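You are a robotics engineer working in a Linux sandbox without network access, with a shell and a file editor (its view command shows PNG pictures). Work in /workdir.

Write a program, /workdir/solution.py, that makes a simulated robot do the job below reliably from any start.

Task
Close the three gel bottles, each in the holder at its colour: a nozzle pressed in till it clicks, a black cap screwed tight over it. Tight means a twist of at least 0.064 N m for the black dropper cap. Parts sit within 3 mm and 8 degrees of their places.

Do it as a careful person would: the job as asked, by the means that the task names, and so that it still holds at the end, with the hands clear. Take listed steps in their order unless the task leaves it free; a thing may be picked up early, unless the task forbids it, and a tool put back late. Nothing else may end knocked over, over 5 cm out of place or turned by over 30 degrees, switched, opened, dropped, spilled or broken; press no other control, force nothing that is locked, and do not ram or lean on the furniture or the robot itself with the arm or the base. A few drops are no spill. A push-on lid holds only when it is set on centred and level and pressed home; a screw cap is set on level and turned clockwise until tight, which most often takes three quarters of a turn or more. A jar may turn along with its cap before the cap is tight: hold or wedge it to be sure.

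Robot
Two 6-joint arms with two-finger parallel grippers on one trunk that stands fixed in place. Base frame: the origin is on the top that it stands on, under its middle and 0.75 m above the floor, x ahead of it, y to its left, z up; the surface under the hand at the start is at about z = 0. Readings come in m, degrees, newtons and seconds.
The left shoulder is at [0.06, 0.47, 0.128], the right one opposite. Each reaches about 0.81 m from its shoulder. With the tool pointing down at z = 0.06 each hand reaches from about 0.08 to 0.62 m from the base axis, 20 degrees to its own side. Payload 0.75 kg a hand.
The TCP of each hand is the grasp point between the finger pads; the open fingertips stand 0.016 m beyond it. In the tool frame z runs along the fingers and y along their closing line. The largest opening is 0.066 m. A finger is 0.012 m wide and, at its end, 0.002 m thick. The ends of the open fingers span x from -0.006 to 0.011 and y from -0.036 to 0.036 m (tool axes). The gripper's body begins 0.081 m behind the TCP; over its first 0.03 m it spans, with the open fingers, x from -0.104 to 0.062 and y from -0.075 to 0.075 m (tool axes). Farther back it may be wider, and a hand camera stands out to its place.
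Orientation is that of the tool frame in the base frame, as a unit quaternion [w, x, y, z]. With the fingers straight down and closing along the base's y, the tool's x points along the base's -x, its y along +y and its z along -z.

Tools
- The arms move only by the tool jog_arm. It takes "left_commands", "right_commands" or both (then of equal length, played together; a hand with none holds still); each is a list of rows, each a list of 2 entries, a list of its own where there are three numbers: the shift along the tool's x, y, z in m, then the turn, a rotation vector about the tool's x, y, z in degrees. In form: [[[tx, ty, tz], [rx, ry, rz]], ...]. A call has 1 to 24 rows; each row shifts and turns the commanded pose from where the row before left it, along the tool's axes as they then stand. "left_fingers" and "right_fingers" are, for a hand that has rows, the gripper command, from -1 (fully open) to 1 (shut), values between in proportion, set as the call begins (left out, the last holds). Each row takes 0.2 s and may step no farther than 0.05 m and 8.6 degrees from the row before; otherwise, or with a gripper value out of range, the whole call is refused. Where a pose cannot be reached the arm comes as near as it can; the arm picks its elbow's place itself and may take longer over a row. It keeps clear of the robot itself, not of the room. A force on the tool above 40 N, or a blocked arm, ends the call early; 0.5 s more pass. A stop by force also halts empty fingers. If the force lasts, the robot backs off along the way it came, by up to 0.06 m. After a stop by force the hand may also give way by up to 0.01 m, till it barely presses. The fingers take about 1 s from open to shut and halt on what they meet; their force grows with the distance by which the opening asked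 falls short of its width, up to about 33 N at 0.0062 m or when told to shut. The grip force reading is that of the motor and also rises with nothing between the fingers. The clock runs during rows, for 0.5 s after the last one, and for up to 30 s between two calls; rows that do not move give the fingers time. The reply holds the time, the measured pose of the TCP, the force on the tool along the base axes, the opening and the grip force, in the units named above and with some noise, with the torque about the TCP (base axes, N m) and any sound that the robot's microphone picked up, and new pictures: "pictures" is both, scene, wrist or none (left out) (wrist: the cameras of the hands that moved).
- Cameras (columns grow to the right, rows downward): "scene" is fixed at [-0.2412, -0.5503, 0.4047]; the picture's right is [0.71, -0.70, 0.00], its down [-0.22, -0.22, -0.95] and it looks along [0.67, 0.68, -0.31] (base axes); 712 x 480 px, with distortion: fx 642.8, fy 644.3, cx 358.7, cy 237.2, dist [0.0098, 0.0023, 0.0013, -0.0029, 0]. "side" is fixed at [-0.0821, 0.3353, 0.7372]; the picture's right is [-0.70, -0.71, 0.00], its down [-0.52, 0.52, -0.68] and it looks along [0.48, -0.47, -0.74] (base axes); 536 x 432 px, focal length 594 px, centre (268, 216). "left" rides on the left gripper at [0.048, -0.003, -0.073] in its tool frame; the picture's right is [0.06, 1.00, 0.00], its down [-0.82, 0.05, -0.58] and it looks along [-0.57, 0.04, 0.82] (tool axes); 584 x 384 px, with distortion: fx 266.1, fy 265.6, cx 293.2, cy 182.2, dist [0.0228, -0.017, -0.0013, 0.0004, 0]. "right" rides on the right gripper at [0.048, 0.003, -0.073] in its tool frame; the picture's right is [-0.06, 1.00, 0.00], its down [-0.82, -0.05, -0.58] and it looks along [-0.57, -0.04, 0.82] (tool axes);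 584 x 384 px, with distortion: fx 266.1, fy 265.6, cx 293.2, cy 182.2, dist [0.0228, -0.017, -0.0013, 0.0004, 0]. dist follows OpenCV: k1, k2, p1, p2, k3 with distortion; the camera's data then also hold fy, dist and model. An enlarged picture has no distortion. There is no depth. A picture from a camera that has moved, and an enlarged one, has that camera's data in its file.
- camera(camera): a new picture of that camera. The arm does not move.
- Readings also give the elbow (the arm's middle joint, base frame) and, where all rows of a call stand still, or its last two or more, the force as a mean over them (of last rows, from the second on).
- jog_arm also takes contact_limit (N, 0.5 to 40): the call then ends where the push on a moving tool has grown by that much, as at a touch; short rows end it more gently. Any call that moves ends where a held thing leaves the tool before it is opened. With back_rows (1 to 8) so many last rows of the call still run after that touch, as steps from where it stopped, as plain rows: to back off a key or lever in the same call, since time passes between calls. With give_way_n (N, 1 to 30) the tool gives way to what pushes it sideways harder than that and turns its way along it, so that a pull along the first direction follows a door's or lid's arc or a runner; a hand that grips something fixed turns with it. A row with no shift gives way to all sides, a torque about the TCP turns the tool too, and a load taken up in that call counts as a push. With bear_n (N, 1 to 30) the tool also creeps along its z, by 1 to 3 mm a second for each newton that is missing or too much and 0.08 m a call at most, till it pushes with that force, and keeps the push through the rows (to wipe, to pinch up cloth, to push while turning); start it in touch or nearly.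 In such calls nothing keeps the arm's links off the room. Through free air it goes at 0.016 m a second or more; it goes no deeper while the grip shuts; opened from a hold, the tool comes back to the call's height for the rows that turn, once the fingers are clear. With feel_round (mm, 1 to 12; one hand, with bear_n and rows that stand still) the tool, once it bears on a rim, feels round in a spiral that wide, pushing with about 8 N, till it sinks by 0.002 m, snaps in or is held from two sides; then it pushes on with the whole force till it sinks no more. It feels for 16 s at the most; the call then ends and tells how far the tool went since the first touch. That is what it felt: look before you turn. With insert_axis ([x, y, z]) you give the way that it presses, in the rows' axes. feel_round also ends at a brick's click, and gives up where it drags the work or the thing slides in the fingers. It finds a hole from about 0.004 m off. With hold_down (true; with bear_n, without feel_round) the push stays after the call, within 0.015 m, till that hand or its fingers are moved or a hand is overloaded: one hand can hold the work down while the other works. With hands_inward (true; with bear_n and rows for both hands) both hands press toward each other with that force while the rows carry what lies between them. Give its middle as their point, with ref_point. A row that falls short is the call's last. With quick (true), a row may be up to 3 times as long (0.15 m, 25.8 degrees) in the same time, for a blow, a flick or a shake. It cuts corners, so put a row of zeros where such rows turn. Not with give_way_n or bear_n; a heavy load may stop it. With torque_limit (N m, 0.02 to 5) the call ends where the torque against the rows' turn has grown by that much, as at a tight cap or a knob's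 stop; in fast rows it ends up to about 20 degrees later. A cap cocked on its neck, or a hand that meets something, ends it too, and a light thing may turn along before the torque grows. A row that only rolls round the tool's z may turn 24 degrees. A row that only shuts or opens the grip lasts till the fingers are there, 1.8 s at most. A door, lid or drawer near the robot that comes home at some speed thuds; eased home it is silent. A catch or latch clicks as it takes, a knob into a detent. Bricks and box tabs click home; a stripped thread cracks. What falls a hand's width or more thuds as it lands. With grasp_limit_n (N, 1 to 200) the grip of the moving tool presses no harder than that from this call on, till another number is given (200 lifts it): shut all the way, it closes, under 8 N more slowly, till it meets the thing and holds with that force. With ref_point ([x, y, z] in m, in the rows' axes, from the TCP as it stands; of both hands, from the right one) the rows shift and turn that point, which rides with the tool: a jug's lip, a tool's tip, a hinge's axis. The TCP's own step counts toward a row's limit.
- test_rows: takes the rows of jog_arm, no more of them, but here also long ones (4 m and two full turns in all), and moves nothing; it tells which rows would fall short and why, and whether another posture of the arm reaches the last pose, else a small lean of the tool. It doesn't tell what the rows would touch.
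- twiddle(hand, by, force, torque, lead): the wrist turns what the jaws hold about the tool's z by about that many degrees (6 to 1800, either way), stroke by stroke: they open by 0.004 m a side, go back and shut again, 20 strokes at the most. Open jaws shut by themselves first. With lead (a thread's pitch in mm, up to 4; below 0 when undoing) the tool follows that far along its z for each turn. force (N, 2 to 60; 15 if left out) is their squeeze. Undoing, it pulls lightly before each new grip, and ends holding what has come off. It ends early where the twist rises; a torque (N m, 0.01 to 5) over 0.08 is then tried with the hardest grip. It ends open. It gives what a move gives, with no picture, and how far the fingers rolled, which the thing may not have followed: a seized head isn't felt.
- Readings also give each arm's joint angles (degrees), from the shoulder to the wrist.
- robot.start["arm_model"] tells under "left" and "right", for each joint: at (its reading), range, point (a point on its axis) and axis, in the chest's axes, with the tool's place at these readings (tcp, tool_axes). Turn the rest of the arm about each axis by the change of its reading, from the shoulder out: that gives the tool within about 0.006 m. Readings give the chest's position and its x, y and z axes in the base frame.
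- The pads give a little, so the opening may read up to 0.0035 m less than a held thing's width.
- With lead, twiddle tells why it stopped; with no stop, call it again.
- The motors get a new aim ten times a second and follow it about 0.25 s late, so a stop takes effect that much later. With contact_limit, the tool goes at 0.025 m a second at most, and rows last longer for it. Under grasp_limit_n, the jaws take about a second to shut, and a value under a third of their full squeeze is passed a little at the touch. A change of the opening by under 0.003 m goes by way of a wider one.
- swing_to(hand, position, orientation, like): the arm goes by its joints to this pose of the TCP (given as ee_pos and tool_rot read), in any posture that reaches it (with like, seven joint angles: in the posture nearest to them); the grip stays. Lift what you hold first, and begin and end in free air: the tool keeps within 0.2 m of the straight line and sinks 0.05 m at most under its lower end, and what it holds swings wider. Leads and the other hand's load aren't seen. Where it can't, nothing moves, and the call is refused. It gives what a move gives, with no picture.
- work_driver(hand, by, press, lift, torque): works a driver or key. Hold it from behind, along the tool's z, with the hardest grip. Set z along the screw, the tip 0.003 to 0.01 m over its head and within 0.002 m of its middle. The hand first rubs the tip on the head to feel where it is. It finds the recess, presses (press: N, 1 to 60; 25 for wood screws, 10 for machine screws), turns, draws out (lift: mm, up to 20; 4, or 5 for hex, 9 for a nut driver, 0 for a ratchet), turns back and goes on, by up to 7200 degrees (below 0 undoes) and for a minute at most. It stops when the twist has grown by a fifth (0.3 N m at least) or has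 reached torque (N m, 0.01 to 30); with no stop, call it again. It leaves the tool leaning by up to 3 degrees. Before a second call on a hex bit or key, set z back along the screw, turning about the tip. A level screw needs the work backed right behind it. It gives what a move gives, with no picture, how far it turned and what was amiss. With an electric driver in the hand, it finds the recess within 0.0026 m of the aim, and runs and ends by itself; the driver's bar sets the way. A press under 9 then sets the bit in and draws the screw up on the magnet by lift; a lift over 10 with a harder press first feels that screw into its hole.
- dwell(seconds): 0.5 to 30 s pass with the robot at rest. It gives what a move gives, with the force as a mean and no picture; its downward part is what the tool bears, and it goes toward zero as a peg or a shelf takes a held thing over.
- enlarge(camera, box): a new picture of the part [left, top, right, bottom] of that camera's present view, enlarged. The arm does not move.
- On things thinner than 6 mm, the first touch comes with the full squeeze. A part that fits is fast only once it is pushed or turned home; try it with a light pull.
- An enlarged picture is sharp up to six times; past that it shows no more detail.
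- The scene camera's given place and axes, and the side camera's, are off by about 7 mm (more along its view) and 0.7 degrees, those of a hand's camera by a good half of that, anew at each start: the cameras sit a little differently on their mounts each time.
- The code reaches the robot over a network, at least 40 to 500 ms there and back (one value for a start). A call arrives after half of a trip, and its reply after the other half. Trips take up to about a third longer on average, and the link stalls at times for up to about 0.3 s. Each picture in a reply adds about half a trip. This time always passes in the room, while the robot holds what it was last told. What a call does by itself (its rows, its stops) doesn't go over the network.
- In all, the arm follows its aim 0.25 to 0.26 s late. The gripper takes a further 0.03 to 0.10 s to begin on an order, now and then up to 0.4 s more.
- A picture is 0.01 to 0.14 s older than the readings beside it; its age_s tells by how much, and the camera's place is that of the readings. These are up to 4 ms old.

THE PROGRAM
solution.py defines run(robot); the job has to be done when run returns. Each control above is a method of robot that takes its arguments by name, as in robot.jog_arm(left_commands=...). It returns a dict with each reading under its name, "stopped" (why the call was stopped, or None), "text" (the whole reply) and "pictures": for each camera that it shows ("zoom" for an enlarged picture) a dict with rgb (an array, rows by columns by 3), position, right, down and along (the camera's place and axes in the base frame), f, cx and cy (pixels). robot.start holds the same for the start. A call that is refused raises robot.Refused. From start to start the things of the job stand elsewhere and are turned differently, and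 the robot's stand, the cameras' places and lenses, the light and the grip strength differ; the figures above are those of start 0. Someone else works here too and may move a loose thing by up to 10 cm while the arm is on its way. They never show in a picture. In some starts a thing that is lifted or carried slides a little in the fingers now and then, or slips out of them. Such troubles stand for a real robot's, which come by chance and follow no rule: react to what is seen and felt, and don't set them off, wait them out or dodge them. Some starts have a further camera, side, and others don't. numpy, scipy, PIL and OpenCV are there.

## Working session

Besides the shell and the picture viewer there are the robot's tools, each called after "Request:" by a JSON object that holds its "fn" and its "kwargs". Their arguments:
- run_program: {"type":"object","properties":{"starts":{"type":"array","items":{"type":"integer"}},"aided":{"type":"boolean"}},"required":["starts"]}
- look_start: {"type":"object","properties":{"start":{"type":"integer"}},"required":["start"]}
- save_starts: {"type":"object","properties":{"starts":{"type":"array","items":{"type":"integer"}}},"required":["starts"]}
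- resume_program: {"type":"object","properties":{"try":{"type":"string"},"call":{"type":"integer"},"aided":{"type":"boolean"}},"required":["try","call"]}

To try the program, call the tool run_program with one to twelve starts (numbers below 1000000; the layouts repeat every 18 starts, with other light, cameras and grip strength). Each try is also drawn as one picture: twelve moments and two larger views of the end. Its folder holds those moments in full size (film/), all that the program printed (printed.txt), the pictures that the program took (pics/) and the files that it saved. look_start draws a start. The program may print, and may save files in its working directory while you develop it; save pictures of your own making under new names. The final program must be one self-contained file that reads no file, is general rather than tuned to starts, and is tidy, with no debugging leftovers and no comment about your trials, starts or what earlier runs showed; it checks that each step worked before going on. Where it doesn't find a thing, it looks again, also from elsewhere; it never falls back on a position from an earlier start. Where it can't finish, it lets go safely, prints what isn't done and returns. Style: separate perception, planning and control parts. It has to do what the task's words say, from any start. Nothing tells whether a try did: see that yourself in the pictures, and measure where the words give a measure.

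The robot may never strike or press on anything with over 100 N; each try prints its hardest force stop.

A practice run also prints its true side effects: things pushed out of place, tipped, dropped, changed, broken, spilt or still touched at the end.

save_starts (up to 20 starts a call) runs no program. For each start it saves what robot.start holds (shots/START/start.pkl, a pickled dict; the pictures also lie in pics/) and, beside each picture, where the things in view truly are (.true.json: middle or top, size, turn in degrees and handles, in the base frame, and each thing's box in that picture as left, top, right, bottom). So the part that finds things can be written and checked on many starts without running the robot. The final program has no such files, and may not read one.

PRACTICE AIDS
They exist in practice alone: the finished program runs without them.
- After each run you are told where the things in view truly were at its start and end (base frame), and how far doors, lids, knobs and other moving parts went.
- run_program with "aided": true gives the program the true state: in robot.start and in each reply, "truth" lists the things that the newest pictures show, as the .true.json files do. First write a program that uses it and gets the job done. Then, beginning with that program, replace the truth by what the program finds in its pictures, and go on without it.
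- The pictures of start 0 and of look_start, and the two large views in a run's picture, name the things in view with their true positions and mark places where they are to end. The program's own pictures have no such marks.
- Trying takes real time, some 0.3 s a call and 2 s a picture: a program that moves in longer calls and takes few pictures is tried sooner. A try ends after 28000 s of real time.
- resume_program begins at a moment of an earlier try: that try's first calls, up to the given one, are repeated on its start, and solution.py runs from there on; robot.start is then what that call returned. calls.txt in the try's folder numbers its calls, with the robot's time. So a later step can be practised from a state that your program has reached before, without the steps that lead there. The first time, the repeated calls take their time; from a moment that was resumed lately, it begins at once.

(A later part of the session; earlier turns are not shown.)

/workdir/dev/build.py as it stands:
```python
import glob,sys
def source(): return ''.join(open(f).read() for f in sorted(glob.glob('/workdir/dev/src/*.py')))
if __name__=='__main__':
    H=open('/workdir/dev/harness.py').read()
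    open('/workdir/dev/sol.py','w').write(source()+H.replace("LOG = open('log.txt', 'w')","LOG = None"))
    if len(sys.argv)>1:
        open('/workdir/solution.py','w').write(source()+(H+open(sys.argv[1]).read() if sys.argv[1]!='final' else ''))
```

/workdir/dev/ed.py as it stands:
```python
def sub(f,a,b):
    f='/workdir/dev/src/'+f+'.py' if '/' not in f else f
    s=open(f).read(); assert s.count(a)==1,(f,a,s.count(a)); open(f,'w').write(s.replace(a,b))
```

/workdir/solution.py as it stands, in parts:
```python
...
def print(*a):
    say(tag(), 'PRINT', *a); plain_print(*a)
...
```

```bash
cd /workdir; sed -n 1,400p dev/src/20_perception.py
```

```text
# ======================================================================================
# Perception
# ======================================================================================

def tool_reading(reply, side):
    w, x, y, z = reply[f"{side}_tool_rot"]
    return frame(Rotation.from_quat([x, y, z, w]).as_matrix(), reply[f"{side}_ee_pos"])


def rigid(pose):
    return frame(Rotation.from_matrix(pose[:3, :3]).as_matrix(), pose[:3, 3])


class View:
    """A hand camera's picture. Its pose starts as the stated one and is corrected by an ArmModel."""

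    def __init__(self, reply, side):
        picture = reply["pictures"][side]
        self.side, self.opening = side, reply[f"{side}_opening"]
        self.image = cv2.GaussianBlur(np.asarray(picture["rgb"], np.float32), (0, 0), 0.7)
        self.focal = np.array([picture["f"], picture.get("fy", picture["f"])])
        self.centre = np.array([picture["cx"], picture["cy"]]) - 0.5
        self.distortion = picture.get("dist", np.zeros(5))
        self.stated = rigid(frame(np.array([picture[axis] for axis in ("right", "down", "along")]).T,
                                  picture["position"]))
        self.stated_mount = inverse(tool_reading(reply, side)) @ self.stated
        self.pose, self.tool, self.joints = self.stated, None, None
        self.clear = np.ones(self.image.shape[:2], np.uint8)

    @property
    def eye(self):
        return self.pose[:3, 3]

    def moved(self, pose):
        """The same picture, taken to be seen from another pose."""
        other = copy.copy(self)
        other.pose = pose
        return other

    def distort(self, flat):
        k1, k2, p1, p2 = self.distortion[:4]
        x, y = flat[..., 0], flat[..., 1]
        r2 = np.minimum(x * x + y * y, 2.2)
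        gain = 1 + r2 * (k1 + k2 * r2)
        return np.stack([x * (gain + 2 * p1 * y) + p2 * (r2 + 2 * x * x),
                         y * (gain + 2 * p2 * x) + p1 * (r2 + 2 * y * y)], -1)

    def project(self, points):
        local = (points - self.eye) @ self.pose[:3, :3]
        return self.distort(local[..., :2] / np.maximum(local[..., 2:], 1e-3)) * self.focal + self.centre

    def on_plane(self, pixels, z):
        flat = seen = (np.asarray(pixels, float) - self.centre) / self.focal
        for _ in range(3):
            flat = flat + seen - self.distort(flat)
        rays = np.concatenate([flat, np.ones_like(flat[..., :1])], -1) @ self.pose[:3, :3].T
        return self.eye + rays * (z - self.eye[2]) / np.minimum(rays[..., 2:], -0.05)

    def scale(self, point):
        """Pixels per metre at a point."""
        return self.focal[0] / max((point - self.eye) @ self.pose[:3, 2], 0.02)

    def slopes(self, points, normals):
        """How far points move along picture normals for each metre that they move in the room."""
        local = (points - self.eye) @ self.pose[:3, :3]
        depth, across = np.maximum(local[:, 2:], 1e-3), normals * self.focal
        return (np.c_[across, -(across * local[:, :2] / depth).sum(1)] / depth) @ self.pose[:3, :3].T

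    def sample(self, layer, pixels):
        """Values of a layer at a table of pixels; zero outside the picture."""
        return cv2.remap(layer, pixels.astype(np.float32), None, cv2.INTER_LINEAR)

    def sees(self, pixels):
        column, row = np.moveaxis(np.rint(np.clip(pixels, -1, 1e4)).astype(int), -1, 0)
        rows, columns = self.clear.shape
        inside = (column > 0) & (column < columns - 1) & (row > 0) & (row < rows - 1)
        return inside & (self.clear[row * inside, column * inside] > 0)

    def cover(self, layer, points, margin=0):
        """Clear the part of a layer that the convex hull of some points hides."""
        hull = cv2.convexHull(np.int32(np.clip(self.project(points), -2e4, 2e4)))
        cv2.fillConvexPoly(layer, hull, 0)
        if margin:
            cv2.polylines(layer, [hull], True, 0, 2 * margin)

    def without(self, hulls, margin=2):
        """The same picture, with what these convex hulls hide left out."""
        other = copy.copy(self)
        other.clear = self.clear.copy()
        for points in hulls:
            self.cover(other.clear, points, margin)
        return other

    def edge_pixels(self, pose, edges):
        """Where edges lie in the picture, and the normals that point to their right."""
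        points = apply(pose, edges.points)
        pixels = self.project(points)
        way = unit(self.project(points + 1e-4 * edges.tangents @ pose[:3, :3].T) - pixels)
        return pixels, np.c_[-way[:, 1], way[:, 0]]


@dataclass
class Matches:
    """Model points, and for each the line in a picture that it should lie on."""
    points: np.ndarray
    pixels: np.ndarray
    normals: np.ndarray
    weights: np.ndarray
    reach: float

    def errors(self, view, pose):
        return ((view.project(apply(pose, self.points)) - self.pixels) * self.normals).sum(1)

    def equations(self, view, pose, centre):
        """Normal equations for a step (see nudged) of the model about a centre."""
        points, errors = apply(pose, self.points), self.errors(view, pose)
        slopes = view.slopes(points, self.normals)
        rows = np.c_[slopes, np.cross(points - centre, slopes)]
        weighted = rows.T * (self.weights / (1 + (4 * errors / self.reach) ** 2) ** 1.5 / 0.6 ** 2)
        return weighted @ rows, weighted @ errors


def match(view, pose, edges, reach):
    """Look across each edge, up to reach pixels either way, for the colour step that it should show."""
    pixels, normals = view.edge_pixels(pose, edges)
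    offsets = np.arange(-reach - 1, reach + 1.01, 0.5)
    seen = view.sees(pixels)
    pixels, normals, edges = pixels[seen], normals[seen], edges[seen]
    if not seen.any():
        return Matches(edges.points, pixels, normals, np.zeros(0), reach)
    lines = pixels[:, None] + offsets[:, None] * normals[:, None]
    colours = view.sample(view.image, lines)
    drop = edges.contrast(((colours[:, :-2] - colours[:, 2:]) / (colours.mean(1, keepdims=True) + 10))
                          .swapaxes(0, 1)).T * edges.strengths[:, None]
    before, here, after, offsets = drop[:, :-2], drop[:, 1:-1], drop[:, 2:], offsets[2:-2]
    peaks = (here >= before) & (here > after) & (here > 0.01) & view.sees(lines[:, 2:-2])
    merit = peaks * np.sqrt(np.abs(here)) * np.exp(-1.4 * (offsets / reach) ** 2)
    best = np.arange(len(pixels)), merit.argmax(1)
    bend = np.minimum(before - 2 * here + after, -1e-9)[best]
    offset = peaks[best] * (offsets[best[1]] + 0.25 * (before - after)[best] / bend)
    weights = peaks[best] * np.minimum(1, here[best] / 0.05)
    return Matches(edges.points, pixels + offset[:, None] * normals, normals, weights, reach)


def support(view, pose, edges, width, shifts=np.zeros((1, 3))):
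    """How well a picture bears out edges, for each shift of the model: (sum of agreement, sum of weight)."""
    if not len(edges.points):
        return np.zeros((2, len(shifts)))
    points = apply(pose, edges.points)
    pixels = view.project(points + shifts[:, None])
    across = view.edge_pixels(pose, edges)[1] * max(1.0, width * view.scale(points.mean(0)))
    left, right = view.sample(view.image, pixels - across), view.sample(view.image, pixels + across)
    contrast = edges.contrast((left - right) / (left + right + 20))
    weights = view.sees(pixels) * edges.strengths
    return np.array([(np.tanh(contrast / 0.07) * weights).sum(1), weights.sum(1)])


def spread(shift, tilt, rise=None, spin=None):
    """Weights that hold a fitted pose near its first guess, from the deviations that are expected."""
    deviations = [shift, shift, shift if rise is None else rise, tilt, tilt, tilt if spin is None else spin]
    return np.diag(np.array(deviations) ** -2.0)


def fit(pose, centre, edges_in, views, firmness, reaches):
    """Move a model till its edges lie on those in the pictures. Reaches are in metres, from wide to fine."""
    first, pivot = pose @ frame(position=centre), frame(position=centre)
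    for reach in reaches:
        found = [match(view, pose, edges_in(view, pose), max(2.0, reach * view.scale(apply(pose, centre))))
                 for view in views]
        for _ in range(3):
            normal, pull = firmness.copy(), firmness @ difference(pose @ pivot, first)
            for view, matches in zip(views, found):
                more_normal, more_pull = matches.equations(view, pose, apply(pose, centre))
                normal, pull = normal + more_normal, pull + more_pull
            pose = nudged(pose, -np.linalg.solve(normal, pull), apply(pose, centre))
    return pose


# --------------------------------------------------------------------------------------
# Where the hands truly are
# --------------------------------------------------------------------------------------

FINGER_CORNERS = np.array([(x, y, z) for z, *span in FINGER_SECTIONS for x in span[:2] for y in span[2:]])


def finger_edges(opening):
    return sum((outline(finger(FINGER_OUTLINE, opening, side)[k:k + 2], 2 * MM, side * BRIGHT, closed=False)
                for side in (1, -1) for k in (0, 1, 3)), Edges(*np.zeros((3, 0, 3))))


class ArmModel:
    """Tells where a hand and its camera truly are from the motors' readings.

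    The errors are an offset for each joint and the sag of shoulder, elbow and wrist under their load.
    """

    ERROR_SPREAD = np.array([0.7, 0.7, 0.7, 2, 2, 4, 0.5, 0.5, 0.3]) * DEG
    MOUNT_SPREAD = np.array([4 * MM] * 3 + [0.4 * DEG] * 3)

    def __init__(self, start, side):
        self.chain = Chain(start, side)
        self.errors, self.mount_error = np.zeros(9), np.zeros(6)
        self.stated_mount = View(start, side).stated_mount

    @property
    def mount(self):
        return nudged(self.stated_mount, self.mount_error)

    def misreading(self, q, errors):
        tool, elbow, wrist, axes = self.chain.links(q)
        load = 0.4 * tool[..., :3, 3] + 0.6 * wrist
        levers = [(np.cross(UP, load - pivot) * axes[..., joint, :]).sum(-1) / usual
                  for joint, pivot, usual in ((1, self.chain.shoulder, 0.3), (2, elbow, 0.25), (4, wrist, 0.08))]
        sag = errors[..., 6:] * (np.stack(levers, -1) - (1, 1, 0))
        return errors[..., :6] + sag @ np.eye(6)[[1, 2, 4]]

    def true_joints(self, q):
        return q + self.misreading(q, self.errors)

    def pose(self, q):
        return self.chain.pose(self.true_joints(q))

    def joints(self, pose):
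        """The readings at which the tool truly has a pose; NaN where it is out of reach."""
        true = self.chain.joints(pose)
        return true - self.misreading(true - self.errors[:6], self.errors)

    def camera_slopes(self, q):
        """How the camera's pose changes with the errors and the mount's error."""
        errors = self.errors + 1e-5 * np.eye(9)
        tool = self.pose(q)
        cameras = list(self.chain.pose(q + self.misreading(q, errors)) @ self.mount)
        cameras += [tool @ nudged(self.mount, 1e-5 * step) for step in np.eye(6)]
        return np.array([difference(camera, tool @ self.mount) for camera in cameras]).T / 1e-5

    def place(self, view):
        """Give a view its true pose and leave the fingers out of it."""
        view.joints = self.chain.joints(view.stated @ inverse(self.stated_mount))
        view.tool = self.pose(view.joints)
        view.pose = view.tool @ self.mount
        view.clear[:] = 1
        for side in (1, -1):
            view.cover(view.clear, apply(view.tool, finger(FINGER_CORNERS, view.opening, side)), 3)
        return view

    def find_mount(self, views):
        """Fit the camera's place on the hand to the open fingers, which stay put while the room passes by."""
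        self.stated_mount = rigid(np.mean([view.stated_mount for view in views], 0))
        still = views[0].moved(self.stated_mount)
        still.image = np.median([view.image for view in views], 0).astype(np.float32)
        still.clear = np.ones_like(still.clear)
        edges, eye = finger_edges(WIDE_OPEN), self.stated_mount[:3, 3]
        shifts = lattice(15 * MM, 15 * MM, 2.5 * MM)
        hand = frame(position=shifts[support(still, np.eye(4), edges, 2 * MM, shifts)[0].argmax()])
        hand = fit(hand, eye, lambda *_: edges, [still], spread(5 * MM, 0.4 * DEG), np.array([3, 2, 1, 0.5]) * MM)
        self.mount_error = difference(inverse(hand) @ self.stated_mount, self.stated_mount)
        return match(still.moved(self.mount), np.eye(4), edges, 2)


def lattice(across, up, spacing):
    """Shifts on a grid that spans so far either way."""
    flat, rise = (np.arange(-int(span / spacing + 1e-6), span / spacing + 1e-6) * spacing for span in (across, up))
    return np.stack(np.meshgrid(flat, flat, rise), -1).reshape(-1, 3)


class Calibration:
    """Adjusts both arm models and the fixtures' places together, so that all the pictures agree."""

    WOBBLE = np.array([0.3 * MM] * 3 + [0.05 * DEG] * 3)
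    FLAT = [0, 1, 5]

    def __init__(self, models, views):
        self.models, self.views, self.places = models, views, {}
        self.wobble = np.zeros((len(views), 6))
        self.fingers = {side: model.find_mount([view for view in views if view.side == side])
                        for side, model in models.items()}
        for view in views:
            models[view.side].place(view)

    def step(self, sightings):
        """One Gauss-Newton step. sightings holds, for each view, a dict of Matches by fixture."""
        names, arms = list(self.places), list(self.models.values())
        first_place = 15 * len(arms)
        first_view = first_place + 3 * len(names)
        values = np.concatenate([np.r_[arm.errors, arm.mount_error] for arm in arms]
                                + [np.zeros(3 * len(names)), self.wobble.ravel()])
        firmness = np.concatenate([ArmModel.ERROR_SPREAD, ArmModel.MOUNT_SPREAD] * len(arms)
                                  + [np.ones(3 * len(names))] + [self.WOBBLE] * len(self.views)) ** -2.0
        normal, pull = np.diag(firmness), firmness * values

        def add(equations, slopes):
            normal[:] += slopes.T @ equations[0] @ slopes
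            pull[:] += slopes.T @ equations[1]

        for index, (view, sighting) in enumerate(zip(self.views, sightings)):
            model, camera = self.models[view.side], np.zeros((6, len(values)))
            camera[:, 15 * arms.index(model):][:, :15] = model.camera_slopes(view.joints)
            camera[:, first_view + 6 * index:][:, :6] = np.eye(6)
            for name, matches in sighting.items():
                slopes, column = -camera, first_place + 3 * names.index(name)
                slopes[self.FLAT, column + np.arange(3)] = 1
                slopes[:3, column + 2] = np.cross(UP, view.eye - self.places[name][:3, 3])
                add(matches.equations(view, self.places[name], view.eye), slopes)
        for index, (side, model) in enumerate(self.models.items()):
            view = next(view for view in self.views if view.side == side).moved(model.mount)
            add(self.fingers[side].equations(view, np.eye(4), view.eye), -np.eye(6, len(values), 15 * index + 9))

        values = values - np.linalg.solve(normal, pull)
        for model, own in zip(arms, values[:first_place].reshape(-1, 15)):
            model.errors, model.mount_error = own[:9], own[9:]
        for name, own in zip(names, values[first_place:first_view].reshape(-1, 3)):
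            self.places[name] = nudged(self.places[name], own @ np.eye(6)[self.FLAT])
        self.wobble = values[first_view:].reshape(-1, 6)
        for view, wobble in zip(self.views, self.wobble):
            model = self.models[view.side]
            view.pose = nudged(model.pose(view.joints) @ model.mount, wobble)

    def sight(self, reaches):
        return [{name: match(view, self.places[name], FIXTURE_EDGES[name], reach) for name, reach in reaches.items()}
                for view in self.views]

    def solve(self):
        """The scene's fixtures, or None if the pictures cannot be made to agree."""
        pairs = holder_dots(self.views)
        if not pairs:
            return None
        self.places["holder"] = pairs[0].holder
        for reach in (200, 60, 20, 8):
            self.step([{"holder": dot_matches([pair for pair in pairs if pair.view is view], reach)}
                       for view in self.views])
        for reach in (8, 6, 4, 3):
            self.step(self.sight({"holder": reach}))
        self.places["board"] = find_board(self.views)
        for reach in (12, 10, 8, 6, 4, 3, 2.5, 2, 2):
            self.step(self.sight({"holder": min(reach, 4), "board": reach}))
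        if self.agreement() < 0.6:
            return None
        return Scene(self.places["holder"], self.places["board"], find_leaflet(self.views, self.places["board"]))

    def agreement(self):
        """The least share of a fixture's edges that lie where they should, among the views that show much of it."""
        shares = [np.mean((np.abs(matches.errors(view, self.places[name])) < 1) & (matches.weights > 0))
                  for view, sighting in zip(self.views, self.sight({"holder": 2, "board": 2}))
                  for name, matches in sighting.items() if len(matches.points) > 60]
        return np.percentile(shares, 15) if shares else 0.0


# --------------------------------------------------------------------------------------
# Fixtures
# --------------------------------------------------------------------------------------

def painted(image):
    """Masks of the red, green and blue pixels."""
    hue, strength, value = cv2.split(cv2.cvtColor(image, cv2.COLOR_RGB2HSV))
    return {"red": ((hue < 16) | (hue > 335)) & (strength > 0.27) & (value > 55),
            "green": (hue > 75) & (hue < 160) & (strength > 0.22) & (value > 35),
            "blue": (hue > 198) & (hue < 240) & (strength > 0.27) & (value > 45)}


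@dataclass
class DotPair:
    view: View
    holder: np.ndarray
    points: np.ndarray
    pixels: np.ndarray


def holder_dots(views):
    """Pairs of coloured dots, spaced as on the holder, that agree on where it stands."""
    pairs = []
    for view in views:
        dots = []
        for colour, mask in painted(view.image).items():
            _, _, stats, centres = cv2.connectedComponentsWithStats(mask * view.clear)
            for (_, _, width, height, count), pixel in zip(stats[1:], centres[1:]):
                if count > max(12, 0.55 * width * height):
                    spot, right, below = view.on_plane(pixel + np.array([(0, 0), (1, 0), (0, 1)]), HOLDER_TOP)
                    area = count * np.linalg.norm(np.cross(right - spot, below - spot))
                    if 0.45 < area / (np.pi * DOT_RADIUS ** 2) < 1.7:
                        dots.append((np.array([POCKET_ALONG[colour], DOT_ACROSS, HOLDER_TOP]), pixel, spot))
        for pair in itertools.combinations(dots, 2):
            points, pixels, spots = map(np.array, zip(*pair))
            span = points[1, 0] - points[0, 0]
            if span and abs(np.linalg.norm(spots[1] - spots[0]) / abs(span) - 1) < 0.13:
                way = (spots[1] - spots[0]) / span
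                rotation = about(2, np.arctan2(way[1], way[0]))
                pairs.append(DotPair(view, frame(rotation, spots.mean(0) - rotation @ points.mean(0)), points, pixels))

    def agree(a, b):
        step = difference(a.holder, b.holder)
        return np.linalg.norm(step[:3]) < 0.05 and abs(step[5]) < 15 * DEG

    return max(([pair] + [other for other in pairs if other is not pair and agree(pair, other)] for pair in pairs),
               key=len, default=[])


def dot_matches(pairs, reach):
    points = np.reshape([pair.points for pair in pairs], (-1, 3)).repeat(2, 0)
```

```bash
cd /workdir; sed -n 400,735p dev/src/20_perception.py; ls runs | grep 731; cat dev/expo.py | head -30
```

```text
    points = np.reshape([pair.points for pair in pairs], (-1, 3)).repeat(2, 0)
    pixels = np.reshape([pair.pixels for pair in pairs], (-1, 2)).repeat(2, 0)
    return Matches(points, pixels, np.tile(np.eye(2), (2 * len(pairs), 1)), np.ones(len(points)), reach)


CELL = 4 * MM
GROUND = np.stack(np.meshgrid(np.arange(-0.04, 0.68, CELL), np.arange(-0.52, 0.52, CELL), [0.0], indexing="ij"),
                  -1)[:, :, 0]


def vote(views, layers, points, doubt=0.5):
    """The mean of each view's layer at a table of points, over the views that see them."""
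    total, count = 0.0, doubt
    for view, layer in zip(views, layers):
        pixels = view.project(points)
        seen = view.sees(pixels).reshape(points.shape[:2] + (1,) * (layer.ndim - 2))
        total, count = total + view.sample(layer, pixels) * seen, count + seen
    return np.float32(total / count)


def greyness(view):
    """From 1 on the board and on paper to -1 on the wooden table."""
    red, _, blue = cv2.split(view.image)
    warmth = (red - blue) / (red + blue + 10)
    return np.clip((np.percentile(warmth[view.clear > 0], 85) - warmth) * 12 - 1.2, -1, 1)


def best_border(layer, yaws, inner, outer):
    """The level frame in which a map is highest in one rectangle and lowest in a wider one around it."""
    best = (-np.inf, None)
    for yaw in yaws:
        kernel = np.zeros((161, 161), np.float32)
        for corners, value in ((outer, -1), (inner, 1)):
            cells = apply(level_frame(0, 0, 0, yaw), corners)[:, 1::-1] / CELL + 80
            cv2.fillConvexPoly(kernel, np.int32(cells * 16), value, shift=4)
        kernel /= np.where(kernel > 0, (kernel > 0).sum(), (kernel < 0).sum())
        scores = cv2.filter2D(layer, -1, kernel, borderType=cv2.BORDER_CONSTANT)
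        cell = np.unravel_index(scores.argmax(), scores.shape)
        best = max(best, (scores[cell], level_frame(*GROUND[cell], yaw)), key=lambda found: found[0])
    return best[1]


def find_board(views):
    grey = vote(views, map(greyness, views), GROUND + UP * BOARD_TOP)
    return best_border(grey, np.arange(-130, -49, 2) * DEG, rectangle(0, BOARD_SIZE),
                       rectangle(0, np.add(BOARD_SIZE, 0.03)))


def fixture_score(name, pose, views):
    agreement, weight = sum(support(view, pose, FIXTURE_EDGES[name], 0.5 * MM) for view in views)[:, 0]
    return agreement / (weight + 3)


def fit_fixture(name, pose, views, reaches):
    pose = fit(pose, np.zeros(3), lambda *_: FIXTURE_EDGES[name], views, spread(0.02, 1e-4, 1e-5, 0.1), reaches)
    return level_frame(*pose[:2, 3], 0, heading(pose))


def find_leaflet(views, board):
    """The leaflet stands behind the board; its lower edge shows as a grey strip on the table."""
    paper = vote(views, map(greyness, views), GROUND + UP * LEAFLET_FOOT)
    paper[apply(inverse(board), GROUND)[..., 1] < BOARD_SIZE[1] / 2] = -1
    width = LEAFLET_SIZE[0]
    pose = best_border(paper, np.arange(-110, -69, 1.5) * DEG, rectangle(0, (width, 0.03), (0, 0.015)),
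                       rectangle(0, (width + 0.06, 0.05), (0, 0.005)))
    pose = fit_fixture("leaflet", pose, views, np.array([14, 10, 7, 5, 3]) * MM)
    return pose if fixture_score("leaflet", pose, views) > 0.25 else None


def holder_hulls(holder):
    return [apply(holder, np.vstack([rectangle(z, HOLDER_SIZE) for z in (BOARD_TOP, HOLDER_TOP)]))]


def masked(views, parts):
    """The same pictures without what these parts hide."""
    hulls = [hull for part in parts for hull in apply(part.pose, part.kind.solid.corners)]
    return [view.without(hulls) for view in views]


def track_holder(scene, views):
    """Fit the holder anew, with all that stands in it. Tells whether it was seen."""
    before, fits = scene.holder, []
    for guess in [before] + [pair.holder for pair in holder_dots(views)[:2]]:
        scene.move_holder(guess)
        clear = masked(views, scene.parts)
        pose = fit_fixture("holder", guess, clear, np.array([6, 4, 3, 2, 1, 0.5]) * MM)
        fits.append((fixture_score("holder", pose, clear) + 0.03 * (guess is before), pose))
    score, pose = max(fits, key=lambda found: found[0])
    scene.move_holder(pose if score > 0.68 else before)
    return score > 0.68


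# --------------------------------------------------------------------------------------
# Parts
# --------------------------------------------------------------------------------------

LIKELY = 0.55

# How a fallen part may lie, the usual ways first: tilt and roll in degrees, and millimetres that it is propped up.
POSTURES = {BOTTLE: [[(90, 0, 0), (90, 22, 2), (90, -22, 2), (90, 45, 4), (60, 0, 0)],
                     [(90, 0, 11), (90, 45, 11), (90, 0, 23), (115, 0, 16), (120, 30, 20), (120, -30, 20), (35, 0, 0)]],
            NOZZLE: [[(98, 0, 0), (70, 0, 0)]],
            CAP: [[(98, 0, 0), (70, 0, 0)], [(120, 0, 12), (90, 0, 12), (35, 0, 0), (180, 0, 26)]]}


def part_scores(part, views, width, shifts=np.zeros((1, 3))):
    """How well the pictures bear out a part at each of these shifts. A nozzle is judged for light and shade alike."""
    scores = []
    for look in [part] + [replace(part, shaded=True)] * (part.kind is NOZZLE and not part.shaded):
        agreement, weight = sum(support(view, part.pose, look.edges(view, part.pose), width, shifts) for view in views)
        scores.append(agreement / (weight + 4))
    return np.mean(scores, 0)


def scan(part, views, across, up, fine=False):
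    """The part, shifted to where its edges are borne out best."""
    grain = part.kind.detail * (0.4 if fine else 1)
    shifts = lattice(across, up, 1.8 * grain)
    scores = part_scores(part, views, 1.1 * grain, shifts)
    best = (scores - fine * 12 * np.linalg.norm(shifts, axis=1)).argmax()
    return replace(part, pose=shifted(part.pose, shifts[best]), score=scores[best])


def refine(part, views, firmness, reaches=(2.5, 1.8, 1.2, 0.8, 0.5)):
    pose = fit(part.pose, UP * part.kind.bulk, part.edges, views, firmness, np.array(reaches) * part.kind.detail)
    if not part.kind.square:
        pose[:3, :3] = align(part.pose[:3, 2], pose[:3, 2]) @ part.pose[:3, :3]
    part = replace(part, pose=pose)
    return replace(part, score=part_scores(part, views, 0.4 * MM)[0])


def in_hand(part, view):
    """Fit a held part, which may have swung or slid between the fingers, most likely downward."""
    part, axes = replace(part, shaded=part.kind is NOZZLE), view.tool[:3, :3]
    pads, grain = apply(view.tool, UP * GRIP_DEPTH), 0.4 * part.kind.detail
    slides = np.array(list(itertools.product(np.arange(-10, 11), [0], np.arange(-8, 19, 2)))) @ axes.T * grain

    def oddness(pose, shifts=np.zeros((1, 3))):
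        x, y, z = (apply(pose @ inverse(part.pose), pads) - pads + shifts).T
        return (25 * np.hypot(x, y) + np.maximum(20 * z, -6 * z)
                + 0.4 * np.linalg.norm(difference(pose, part.pose)[3:]))

    found = []
    for cant, swing in np.array(list(itertools.product((-3, 0, 3), range(-30, 31, 3)))) * DEG:
        swung = replace(part, pose=nudged(part.pose, np.r_[0, 0, 0, axes @ (cant, swing, 0)], pads))
        scores = part_scores(swung, [view], grain, slides) - oddness(swung.pose, slides)
        found.append(replace(swung, pose=shifted(swung.pose, slides[scores.argmax()]), score=scores.max()))
    both = np.kron(np.eye(2), axes)
    firmness = both @ np.diag(np.array([1 * MM, 0.5 * MM, 1 * MM, 2 * DEG, 3 * DEG, 1 * DEG]) ** -2.0) @ both.T
    fits = [refine(guess, [view], firmness, (0.9, 0.7, 0.5)) for guess in sorted(found, key=lambda p: -p.score)[:6]]
    return max(fits, key=lambda fitted: fitted.score - oddness(fitted.pose)[0])


def stand(part, views, floor):
    """Fit a part that stands upright on a floor of known height."""
    pose = level_frame(*part.middle[:2], floor, heading(part.pose))
    part = refine(replace(part, pose=pose), views, spread(5 * MM, 0.05 * DEG, 0.1 * MM, 20 * DEG))
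    return replace(part, pose=level_frame(*part.pose[:3, 3], heading(part.pose)))


def settle(part, views, scene):
    """Fit a part freely, and again as standing on its floor if it turns out to be upright."""
    part = refine(part, views, spread(5 * MM, 12 * DEG))
    floors = {scene.floor(part.middle + shift) for shift in lattice(4 * MM, 0, 4 * MM)}
    floor = min(floors, key=lambda z: abs(z - part.pose[2, 3]))
    if lean(part.pose) < 12 * DEG and abs(floor - part.pose[2, 3]) < 4 * MM:
        standing = stand(part, views, floor)
        return standing if standing.score > part.score - 0.08 else part
    return part


def guesses(kind, colour, spot, floor, postures):
    """The part about a spot in each of these postures, at all headings."""
    for tilt, roll, propped in np.array(postures) * (DEG, DEG, MM):
        height = max(floor - 4 * MM, 4 * MM) + kind.radius * np.sin(tilt) + kind.bulk * max(np.cos(tilt), 0) + propped
        for yaw in np.array(range(0, 360, 15) if tilt else range(0, 90 if kind.square else 1, 10)) * DEG:
            rotation = about(2, yaw) @ about(1, tilt) @ about(2, roll)
            yield Part(kind, colour, frame(rotation, np.r_[spot[:2], height] - rotation[:, 2] * kind.bulk))


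def best_views(views, spot, radius, count):
    """Near views, from differing sides, that show the room around a spot."""
    around = spot + lattice(radius, 0, radius)
    merits = {view: view.sees(view.project(around)).mean() ** 3 * view.scale(spot) for view in views}
    chosen = []
    while len(chosen) < count and max(merits.values(), default=0) > 150:
        chosen.append(max(merits, key=merits.get))
        way = unit(chosen[-1].eye - spot)
        merits = {view: merit * min(1.0, 0.4 + np.linalg.norm(unit(view.eye - spot) - way))
                  for view, merit in merits.items() if view is not chosen[-1]}
    return chosen


def examine(kind, colour, spot, views, scene):
    """The pose that best explains the pictures of a spot as showing a part of this kind."""
    views, best = best_views(views, spot, kind.length / 3, 4), Part(kind, colour, np.eye(4))
    floor = min(scene.floor(spot + shift) for shift in lattice(5 * MM, 0, 5 * MM))

    def shift(part):
        return scan(part, views, 5.5 * kind.detail, 5.5 * MM)

    for postures, enough in zip([[(0, 0, 0)]] + POSTURES[kind], (1, kind.sure, kind.sure - 0.17)):
        if len(views) >= 2 and best.score < enough:
            scanned = sorted(map(shift, guesses(kind, colour, spot, floor, postures)), key=lambda part: -part.score)
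            best = max([best] + [settle(shift(part), views, scene) for part in scanned[:1 + 2 * len(postures)]],
                       key=lambda part: part.score)
    return best


def without_specks(layer):
    """A layer without the bright patches that are short in every direction."""
    ends = np.rint(22 * about(2, np.arange(8) * np.pi / 8)[:, :2, 0]).astype(int)
    bars = [cv2.line(np.zeros((45, 45), np.uint8), 22 - end, 22 + end, 1) for end in ends]
    return np.float32(np.max([cv2.dilate(cv2.erode(layer, bar), bar[::-1, ::-1]) for bar in bars], 0))


def likeness(view, kind, colour):
    """For each pixel, from 0 to 1, how much it looks like a part: coloured, dark, or a pale speck with a shadow."""
    if colour:
        return np.float32(painted(view.image)[colour])
    brightness = view.image.max(2)
    usual = np.median(brightness[view.clear > 0])
    if kind is CAP:
        return np.clip((0.6 - brightness / usual) * 4, 0, 1)
    blue = np.uint8(cv2.GaussianBlur(view.image[..., 2], (0, 0), 0.7))
    pale = view.image.min(2) > np.maximum(0.7 * brightness, 0.6 * usual)
    lit = pale * np.clip((blue / (without_specks(blue) + 5) - 1) * 10, 0, 1)
    shadow = np.clip(((255 - without_specks(255 - blue)) / (np.float32(blue) + 5) - 1) * 8, 0, 1)
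    return np.minimum(2 * np.sqrt(cv2.GaussianBlur(lit, (0, 0), 3) * cv2.GaussianBlur(shadow, (0, 0), 4)), 1)


def free_ground(scene, points):
    """Whether a loose part could be at these points."""
    x, y = points[..., 0], points[..., 1]
    free = (np.hypot(x, y) > 0.07) & (np.hypot(x - 0.04, np.abs(y) - 0.47) > 0.13) & (y > -0.47)
    if scene.leaflet is not None:
        face = apply(inverse(scene.leaflet @ LEAFLET_FACE), points)
        free &= (face[..., 2] > 2 * MM) | (np.abs(face[..., 0]) > LEAFLET_SIZE[0] / 2)
    return free


def spots(kind, colour, views, scene):
    """Places where all pictures show something like a part of this kind, the likeliest first."""
    layers = [likeness(view, kind, colour) for view in views]
    heights = np.linspace(kind.radius - 2 * MM, BOARD_TOP + kind.length / 2, 3)
    votes = np.array([vote(views, layers, GROUND + UP * z, 0.8) ** 2 * free_ground(scene, GROUND + UP * z)
                      for z in heights])
    votes = ndimage.gaussian_filter(votes, (0.6, *[0.6 * kind.radius / CELL] * 2))
    peaks = (votes == ndimage.maximum_filter(votes, (5, *[int(2.5 * kind.radius / CELL) | 1] * 2))) & (votes > 0.02)
    for level, row, column in np.argwhere(peaks)[np.argsort(-votes[peaks])]:
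        yield GROUND[row, column] + UP * heights[level]


def find_parts(kind, colour, count, views, scene):
    """Up to count parts of one kind that the scene does not hold yet."""
    found = [] if colour else on_seats(kind, views, scene)
    views = masked(views, scene.parts)
    fixtures = holder_hulls(scene.holder) if kind is NOZZLE else []
    if scene.leaflet is not None:
        fixtures.append(apply(scene.leaflet, LEAFLET_CORNERS))

    def apart(point):
        return all(np.linalg.norm(point - part.middle) > kind.radius + part.kind.radius - 3 * MM
                   for part in scene.parts + found)

    def merit(part):
        return part.score - 0.2 * any(np.linalg.norm(part.middle - place) < 12 * MM for place in scene.vacant)

    for spot in itertools.islice(filter(apart, spots(kind, colour, [view.without(fixtures) for view in views], scene)),
                                 count + 5):
        if sum(merit(part) > kind.sure - 0.05 for part in found) >= count:
            break
        part = examine(kind, colour, spot, views, scene)
        if part.score > LIKELY and apart(part.middle):
            found.append(part)
    return sorted(found, key=merit, reverse=True)[:count]


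def on_seats(kind, views, scene):
    """Parts that lie loose on the stacks which are ready for them."""
    found = []
    for colour in set(scene.lacking(kind)) - {scene.seated(part) for part in scene.loose if part.kind is kind}:
        part = Part(kind, None, shifted(scene.seat(kind, colour), UP * kind.loose), sunk=kind.mouth * (kind is NOZZLE))
        near = best_views(views, part.middle + UP * kind.radius, kind.radius / 2, 3)
        if near[1:]:
            found.append(replace(refine(scan(part, near, 2 * MM, 6 * MM), near, spread(2 * MM, 3 * DEG)), sunk=0.0))
    return [part for part in found if part.score > kind.sure - 0.08]


def confirm(part, views, scene):
    """The part fitted anew from close by, if it is still about where it was thought to be."""
    views, fits = masked(views, [other for other in scene.parts if in_front(other, part, views)]), []
    for shaded in {False, part.kind is NOZZLE}:
        found = scan(replace(part, shaded=shaded), views, 16 * MM, 0, fine=True)
        if part.upright:
            fits.append(stand(found, views, part.pose[2, 3]))
        else:
            fits.append(refine(found, views, spread(3 * MM, 3 * DEG, 0.7 * MM)))
    best = max(fits, key=lambda found: found.score)
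    return best if best.score > (0.62 if best.shaded else 0.45) else None


def in_front(other, part, views):
    return other is not part and all(np.linalg.norm(other.middle - view.eye) < np.linalg.norm(part.middle - view.eye)
                                     for view in views)


def track_stack(scene, colour, view):
    """Fit the bottle of a stack anew from above, and shift the holder with it. Tells whether it was seen."""
    stack = scene.stacks[colour]
    bottle = replace(stack[0], kind=BOTTLE_WITH_NOZZLE if stack[1:] else BOTTLE, sunk=45 * MM)
    bottle = stand(scan(bottle, [view], 11 * MM, 0), [view], POCKET_FLOOR)
    if bottle.score > LIKELY:
        scene.move_holder(shifted(scene.holder, (bottle.pose - stack[0].pose)[:3, 3] * (1, 1, 0)))
    return bottle.score > LIKELY


def absent(part, views, scene):
    """Whether the pictures show the place of a part well, and the part is not in it."""
    def shows(view):
        points = apply(part.pose, part.edges(view, part.pose).points)
        return view.scale(part.middle) > 750 and view.sees(view.project(points)).mean() > 0.6

    views = list(filter(shows, masked(views, [other for other in scene.parts if other is not part])))
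    return len(views) > 1 and scan(part, views, 2.2 * part.kind.detail, 0, fine=True).score < 0.42


def review(scene, views, held=None):
    """Bring the scene up to date: find the holder again, check the known parts, and look for the missing ones."""
    scene.loose = [part for part in scene.loose if not absent(part, views, scene)]
    if track_holder(scene, views):
        for stack in scene.stacks.values():
            if stack and absent(replace(stack[0], sunk=BOTTLE.mouth), views, scene):
                stack.clear()
    for kind, colour, count in scene.missing(held):
        scene.loose += find_parts(kind, colour, count, views, scene)
017_start731
import glob,cv2,numpy as np,os
R={}
for f in glob.glob('/workdir/shots/*/pics/000_*.png')+glob.glob('/workdir/runs/*/pics/000_*.png'):
    cam=f.split('_')[-1][:-4]; st=f.split('/')[3].split('start')[-1]
    if (st,cam) in R: continue
    im=cv2.imread(f); R[st,cam]=(np.median(im.max(2)),(im.min(2)>248).mean(),np.percentile(im.max(2),90))
for cam in ('left','right','scene','side'):
    v=sorted((x[0],x[1],s) for (s,c),x in R.items() if c==cam)
    print(cam,len(v),'median pct',np.percentile([x[0] for x in v],[0,5,25,50,75,95,100]),'dark',[(s,int(m)) for m,w,s in v[:3]],'clipped',[(s,round(float(w),2)) for m,w,s in sorted(v,key=lambda x:-x[1])[:6]])
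```

```bash
cd /workdir; python3 dev/expo.py; ls runs/017_start731/pics | head -30; cat runs/017_start731/printed.txt | head; python3 - <<'E'
import cv2,glob,numpy as np
fs=sorted(glob.glob('/workdir/runs/017_start731/pics/*_left.png'))[:8]+sorted(glob.glob('/workdir/runs/017_start731/pics/*_right.png'))[:8]
ims=[cv2.resize(cv2.imread(f),(389,256)) for f in fs]
ims+= [np.zeros_like(ims[0])]*(16-len(ims))
cv2.imwrite('/workdir/dev/m.png',np.vstack([np.hstack(ims[i:i+4]) for i in range(0,16,4)]))
E
```

```text
left 165 median pct [117.  133.2 145.  156.  168.  188.8 215. ] dark [('0', 117), ('6014', 123), ('2018', 128)] clipped [('6026', 0.12), ('6', 0.06), ('908', 0.05), ('18', 0.05), ('3005', 0.04), ('24', 0.03)]
right 165 median pct [108. 132. 146. 158. 168. 187. 254.] dark [('7016', 108), ('2001', 117), ('2009', 117)] clipped [('731', 0.42), ('5005', 0.23), ('121', 0.13), ('14', 0.1), ('2013', 0.08), ('734', 0.06)]
scene 165 median pct [ 94.  115.4 131.  141.  155.  179.6 226. ] dark [('1000', 94), ('2000', 102), ('6026', 106)] clipped [('6', 0.07), ('29', 0.05), ('3', 0.05), ('3018', 0.05), ('25', 0.04), ('5004', 0.04)]
side 165 median pct [106.  129.  144.  155.  166.  187.6 217. ] dark [('731', 106), ('2018', 107), ('2', 121)] clipped [('2015', 0.05), ('2009', 0.04), ('367', 0.03), ('10', 0.02), ('1087', 0.02), ('25', 0.02)]
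000_left.json
000_left.png
000_right.json
000_right.png
000_scene.json
000_scene.png
000_side.json
000_side.png
004_left.json
004_left.png
006_left.json
006_left.png
009_left.json
009_left.png
012_left.json
012_left.png
015_left.json
015_left.png
018_left.json
018_left.png
020_left.json
020_left.png
023_left.json
023_left.png
028_right.json
028_right.png
030_right.json
030_right.png
033_right.json
033_right.png
Giving up: the holder cannot be found.
Not done: the red bottle is not in the holder; the red bottle has no nozzle clicked in; the red bottle has no cap screwed tight; the green bottle is not in the holder; the green bottle has no nozzle clicked in; the green bottle has no cap screwed tight; the blue bottle is not in the holder; the blue bottle has no nozzle clicked in; the blue bottle has no cap screwed tight.
```

View /workdir/dev/m.png

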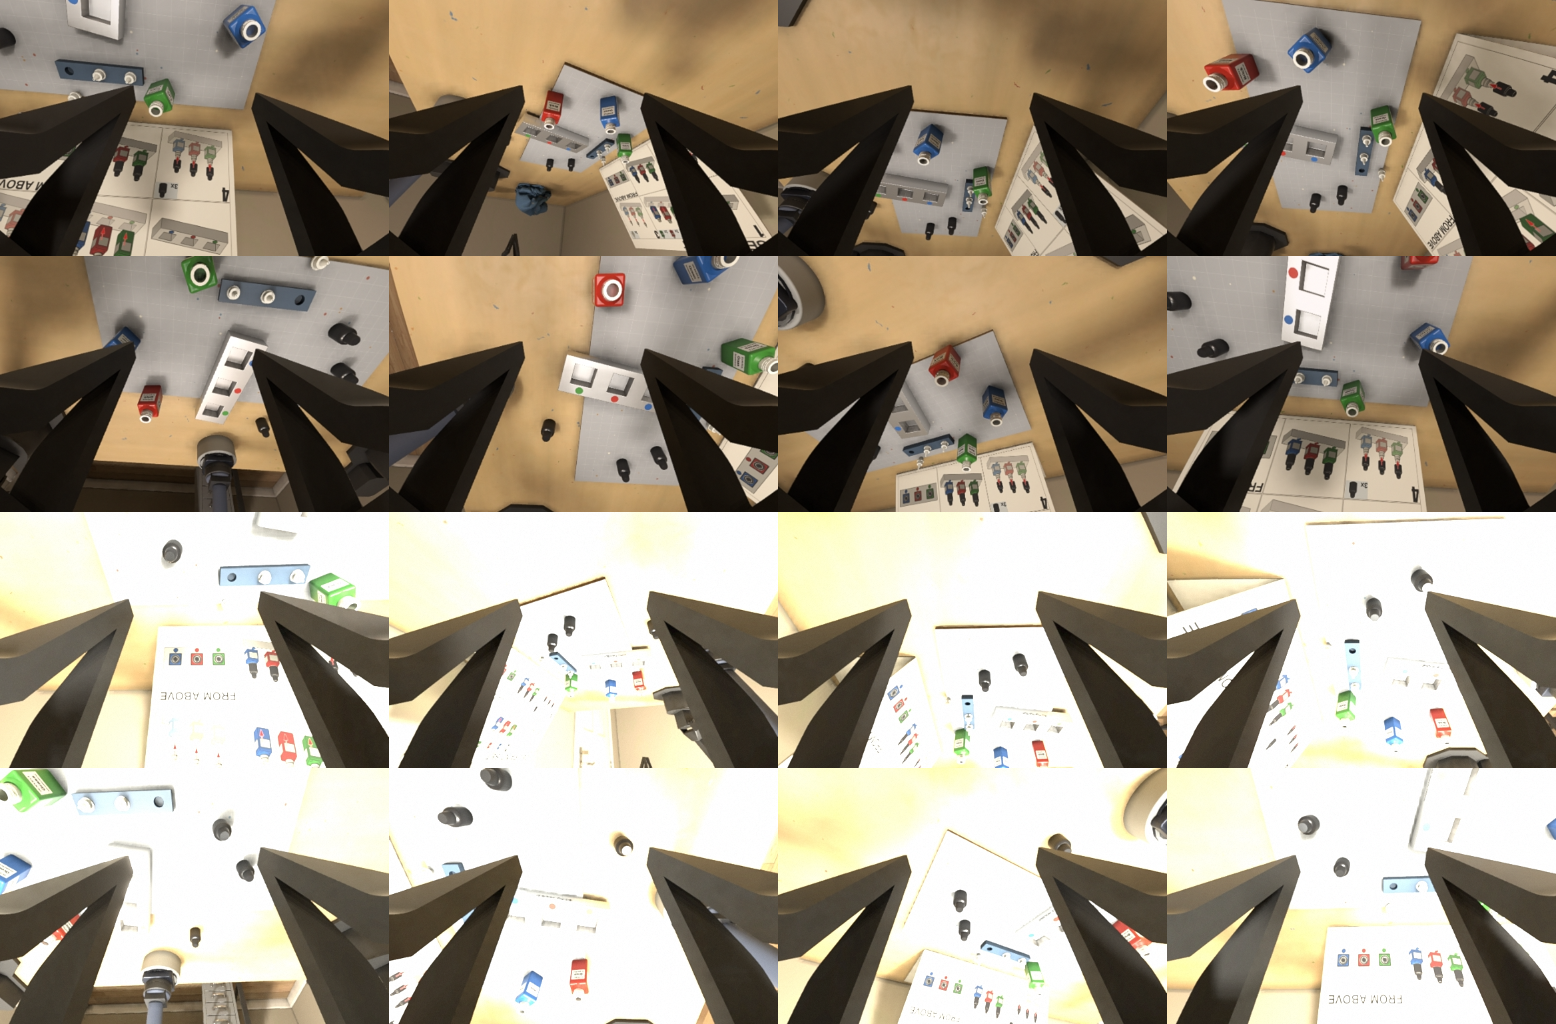

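```bash
cd /workdir/dev; python3 - <<'E'
from ed import sub
sub('50_job','''TROUBLES = 12               # mishaps that are put up with for each kind of part
''','''
MISHAPS = (Trouble, ValueError)     # the latter when a fit or a plan has nothing to work on
TROUBLES = 12               # mishaps that are put up with for each kind of part
''')
sub('50_job','''            except Trouble as trouble:
                print(f"Looking again''','''            except MISHAPS as trouble:
                print(f"Looking again''')
sub('50_job','''            except Trouble as trouble:
                print(f"Trying another''','''            except MISHAPS as trouble:
                print(f"Trying another''')
sub('50_job','''    except Trouble as trouble:
        print(f"Giving up''','''    except MISHAPS as trouble:
        print(f"Giving up''')
E
cd ..; python3 dev/build.py final; python3 dev/lint.py solution.py; awk 'length>120' solution.py | wc -l; grep -n "open(\|pickle\|truth" solution.py; cp solution.py dev/solution_030.py; wc -l solution.py
```

```text
unused def run 2316
0
2324 solution.py
```

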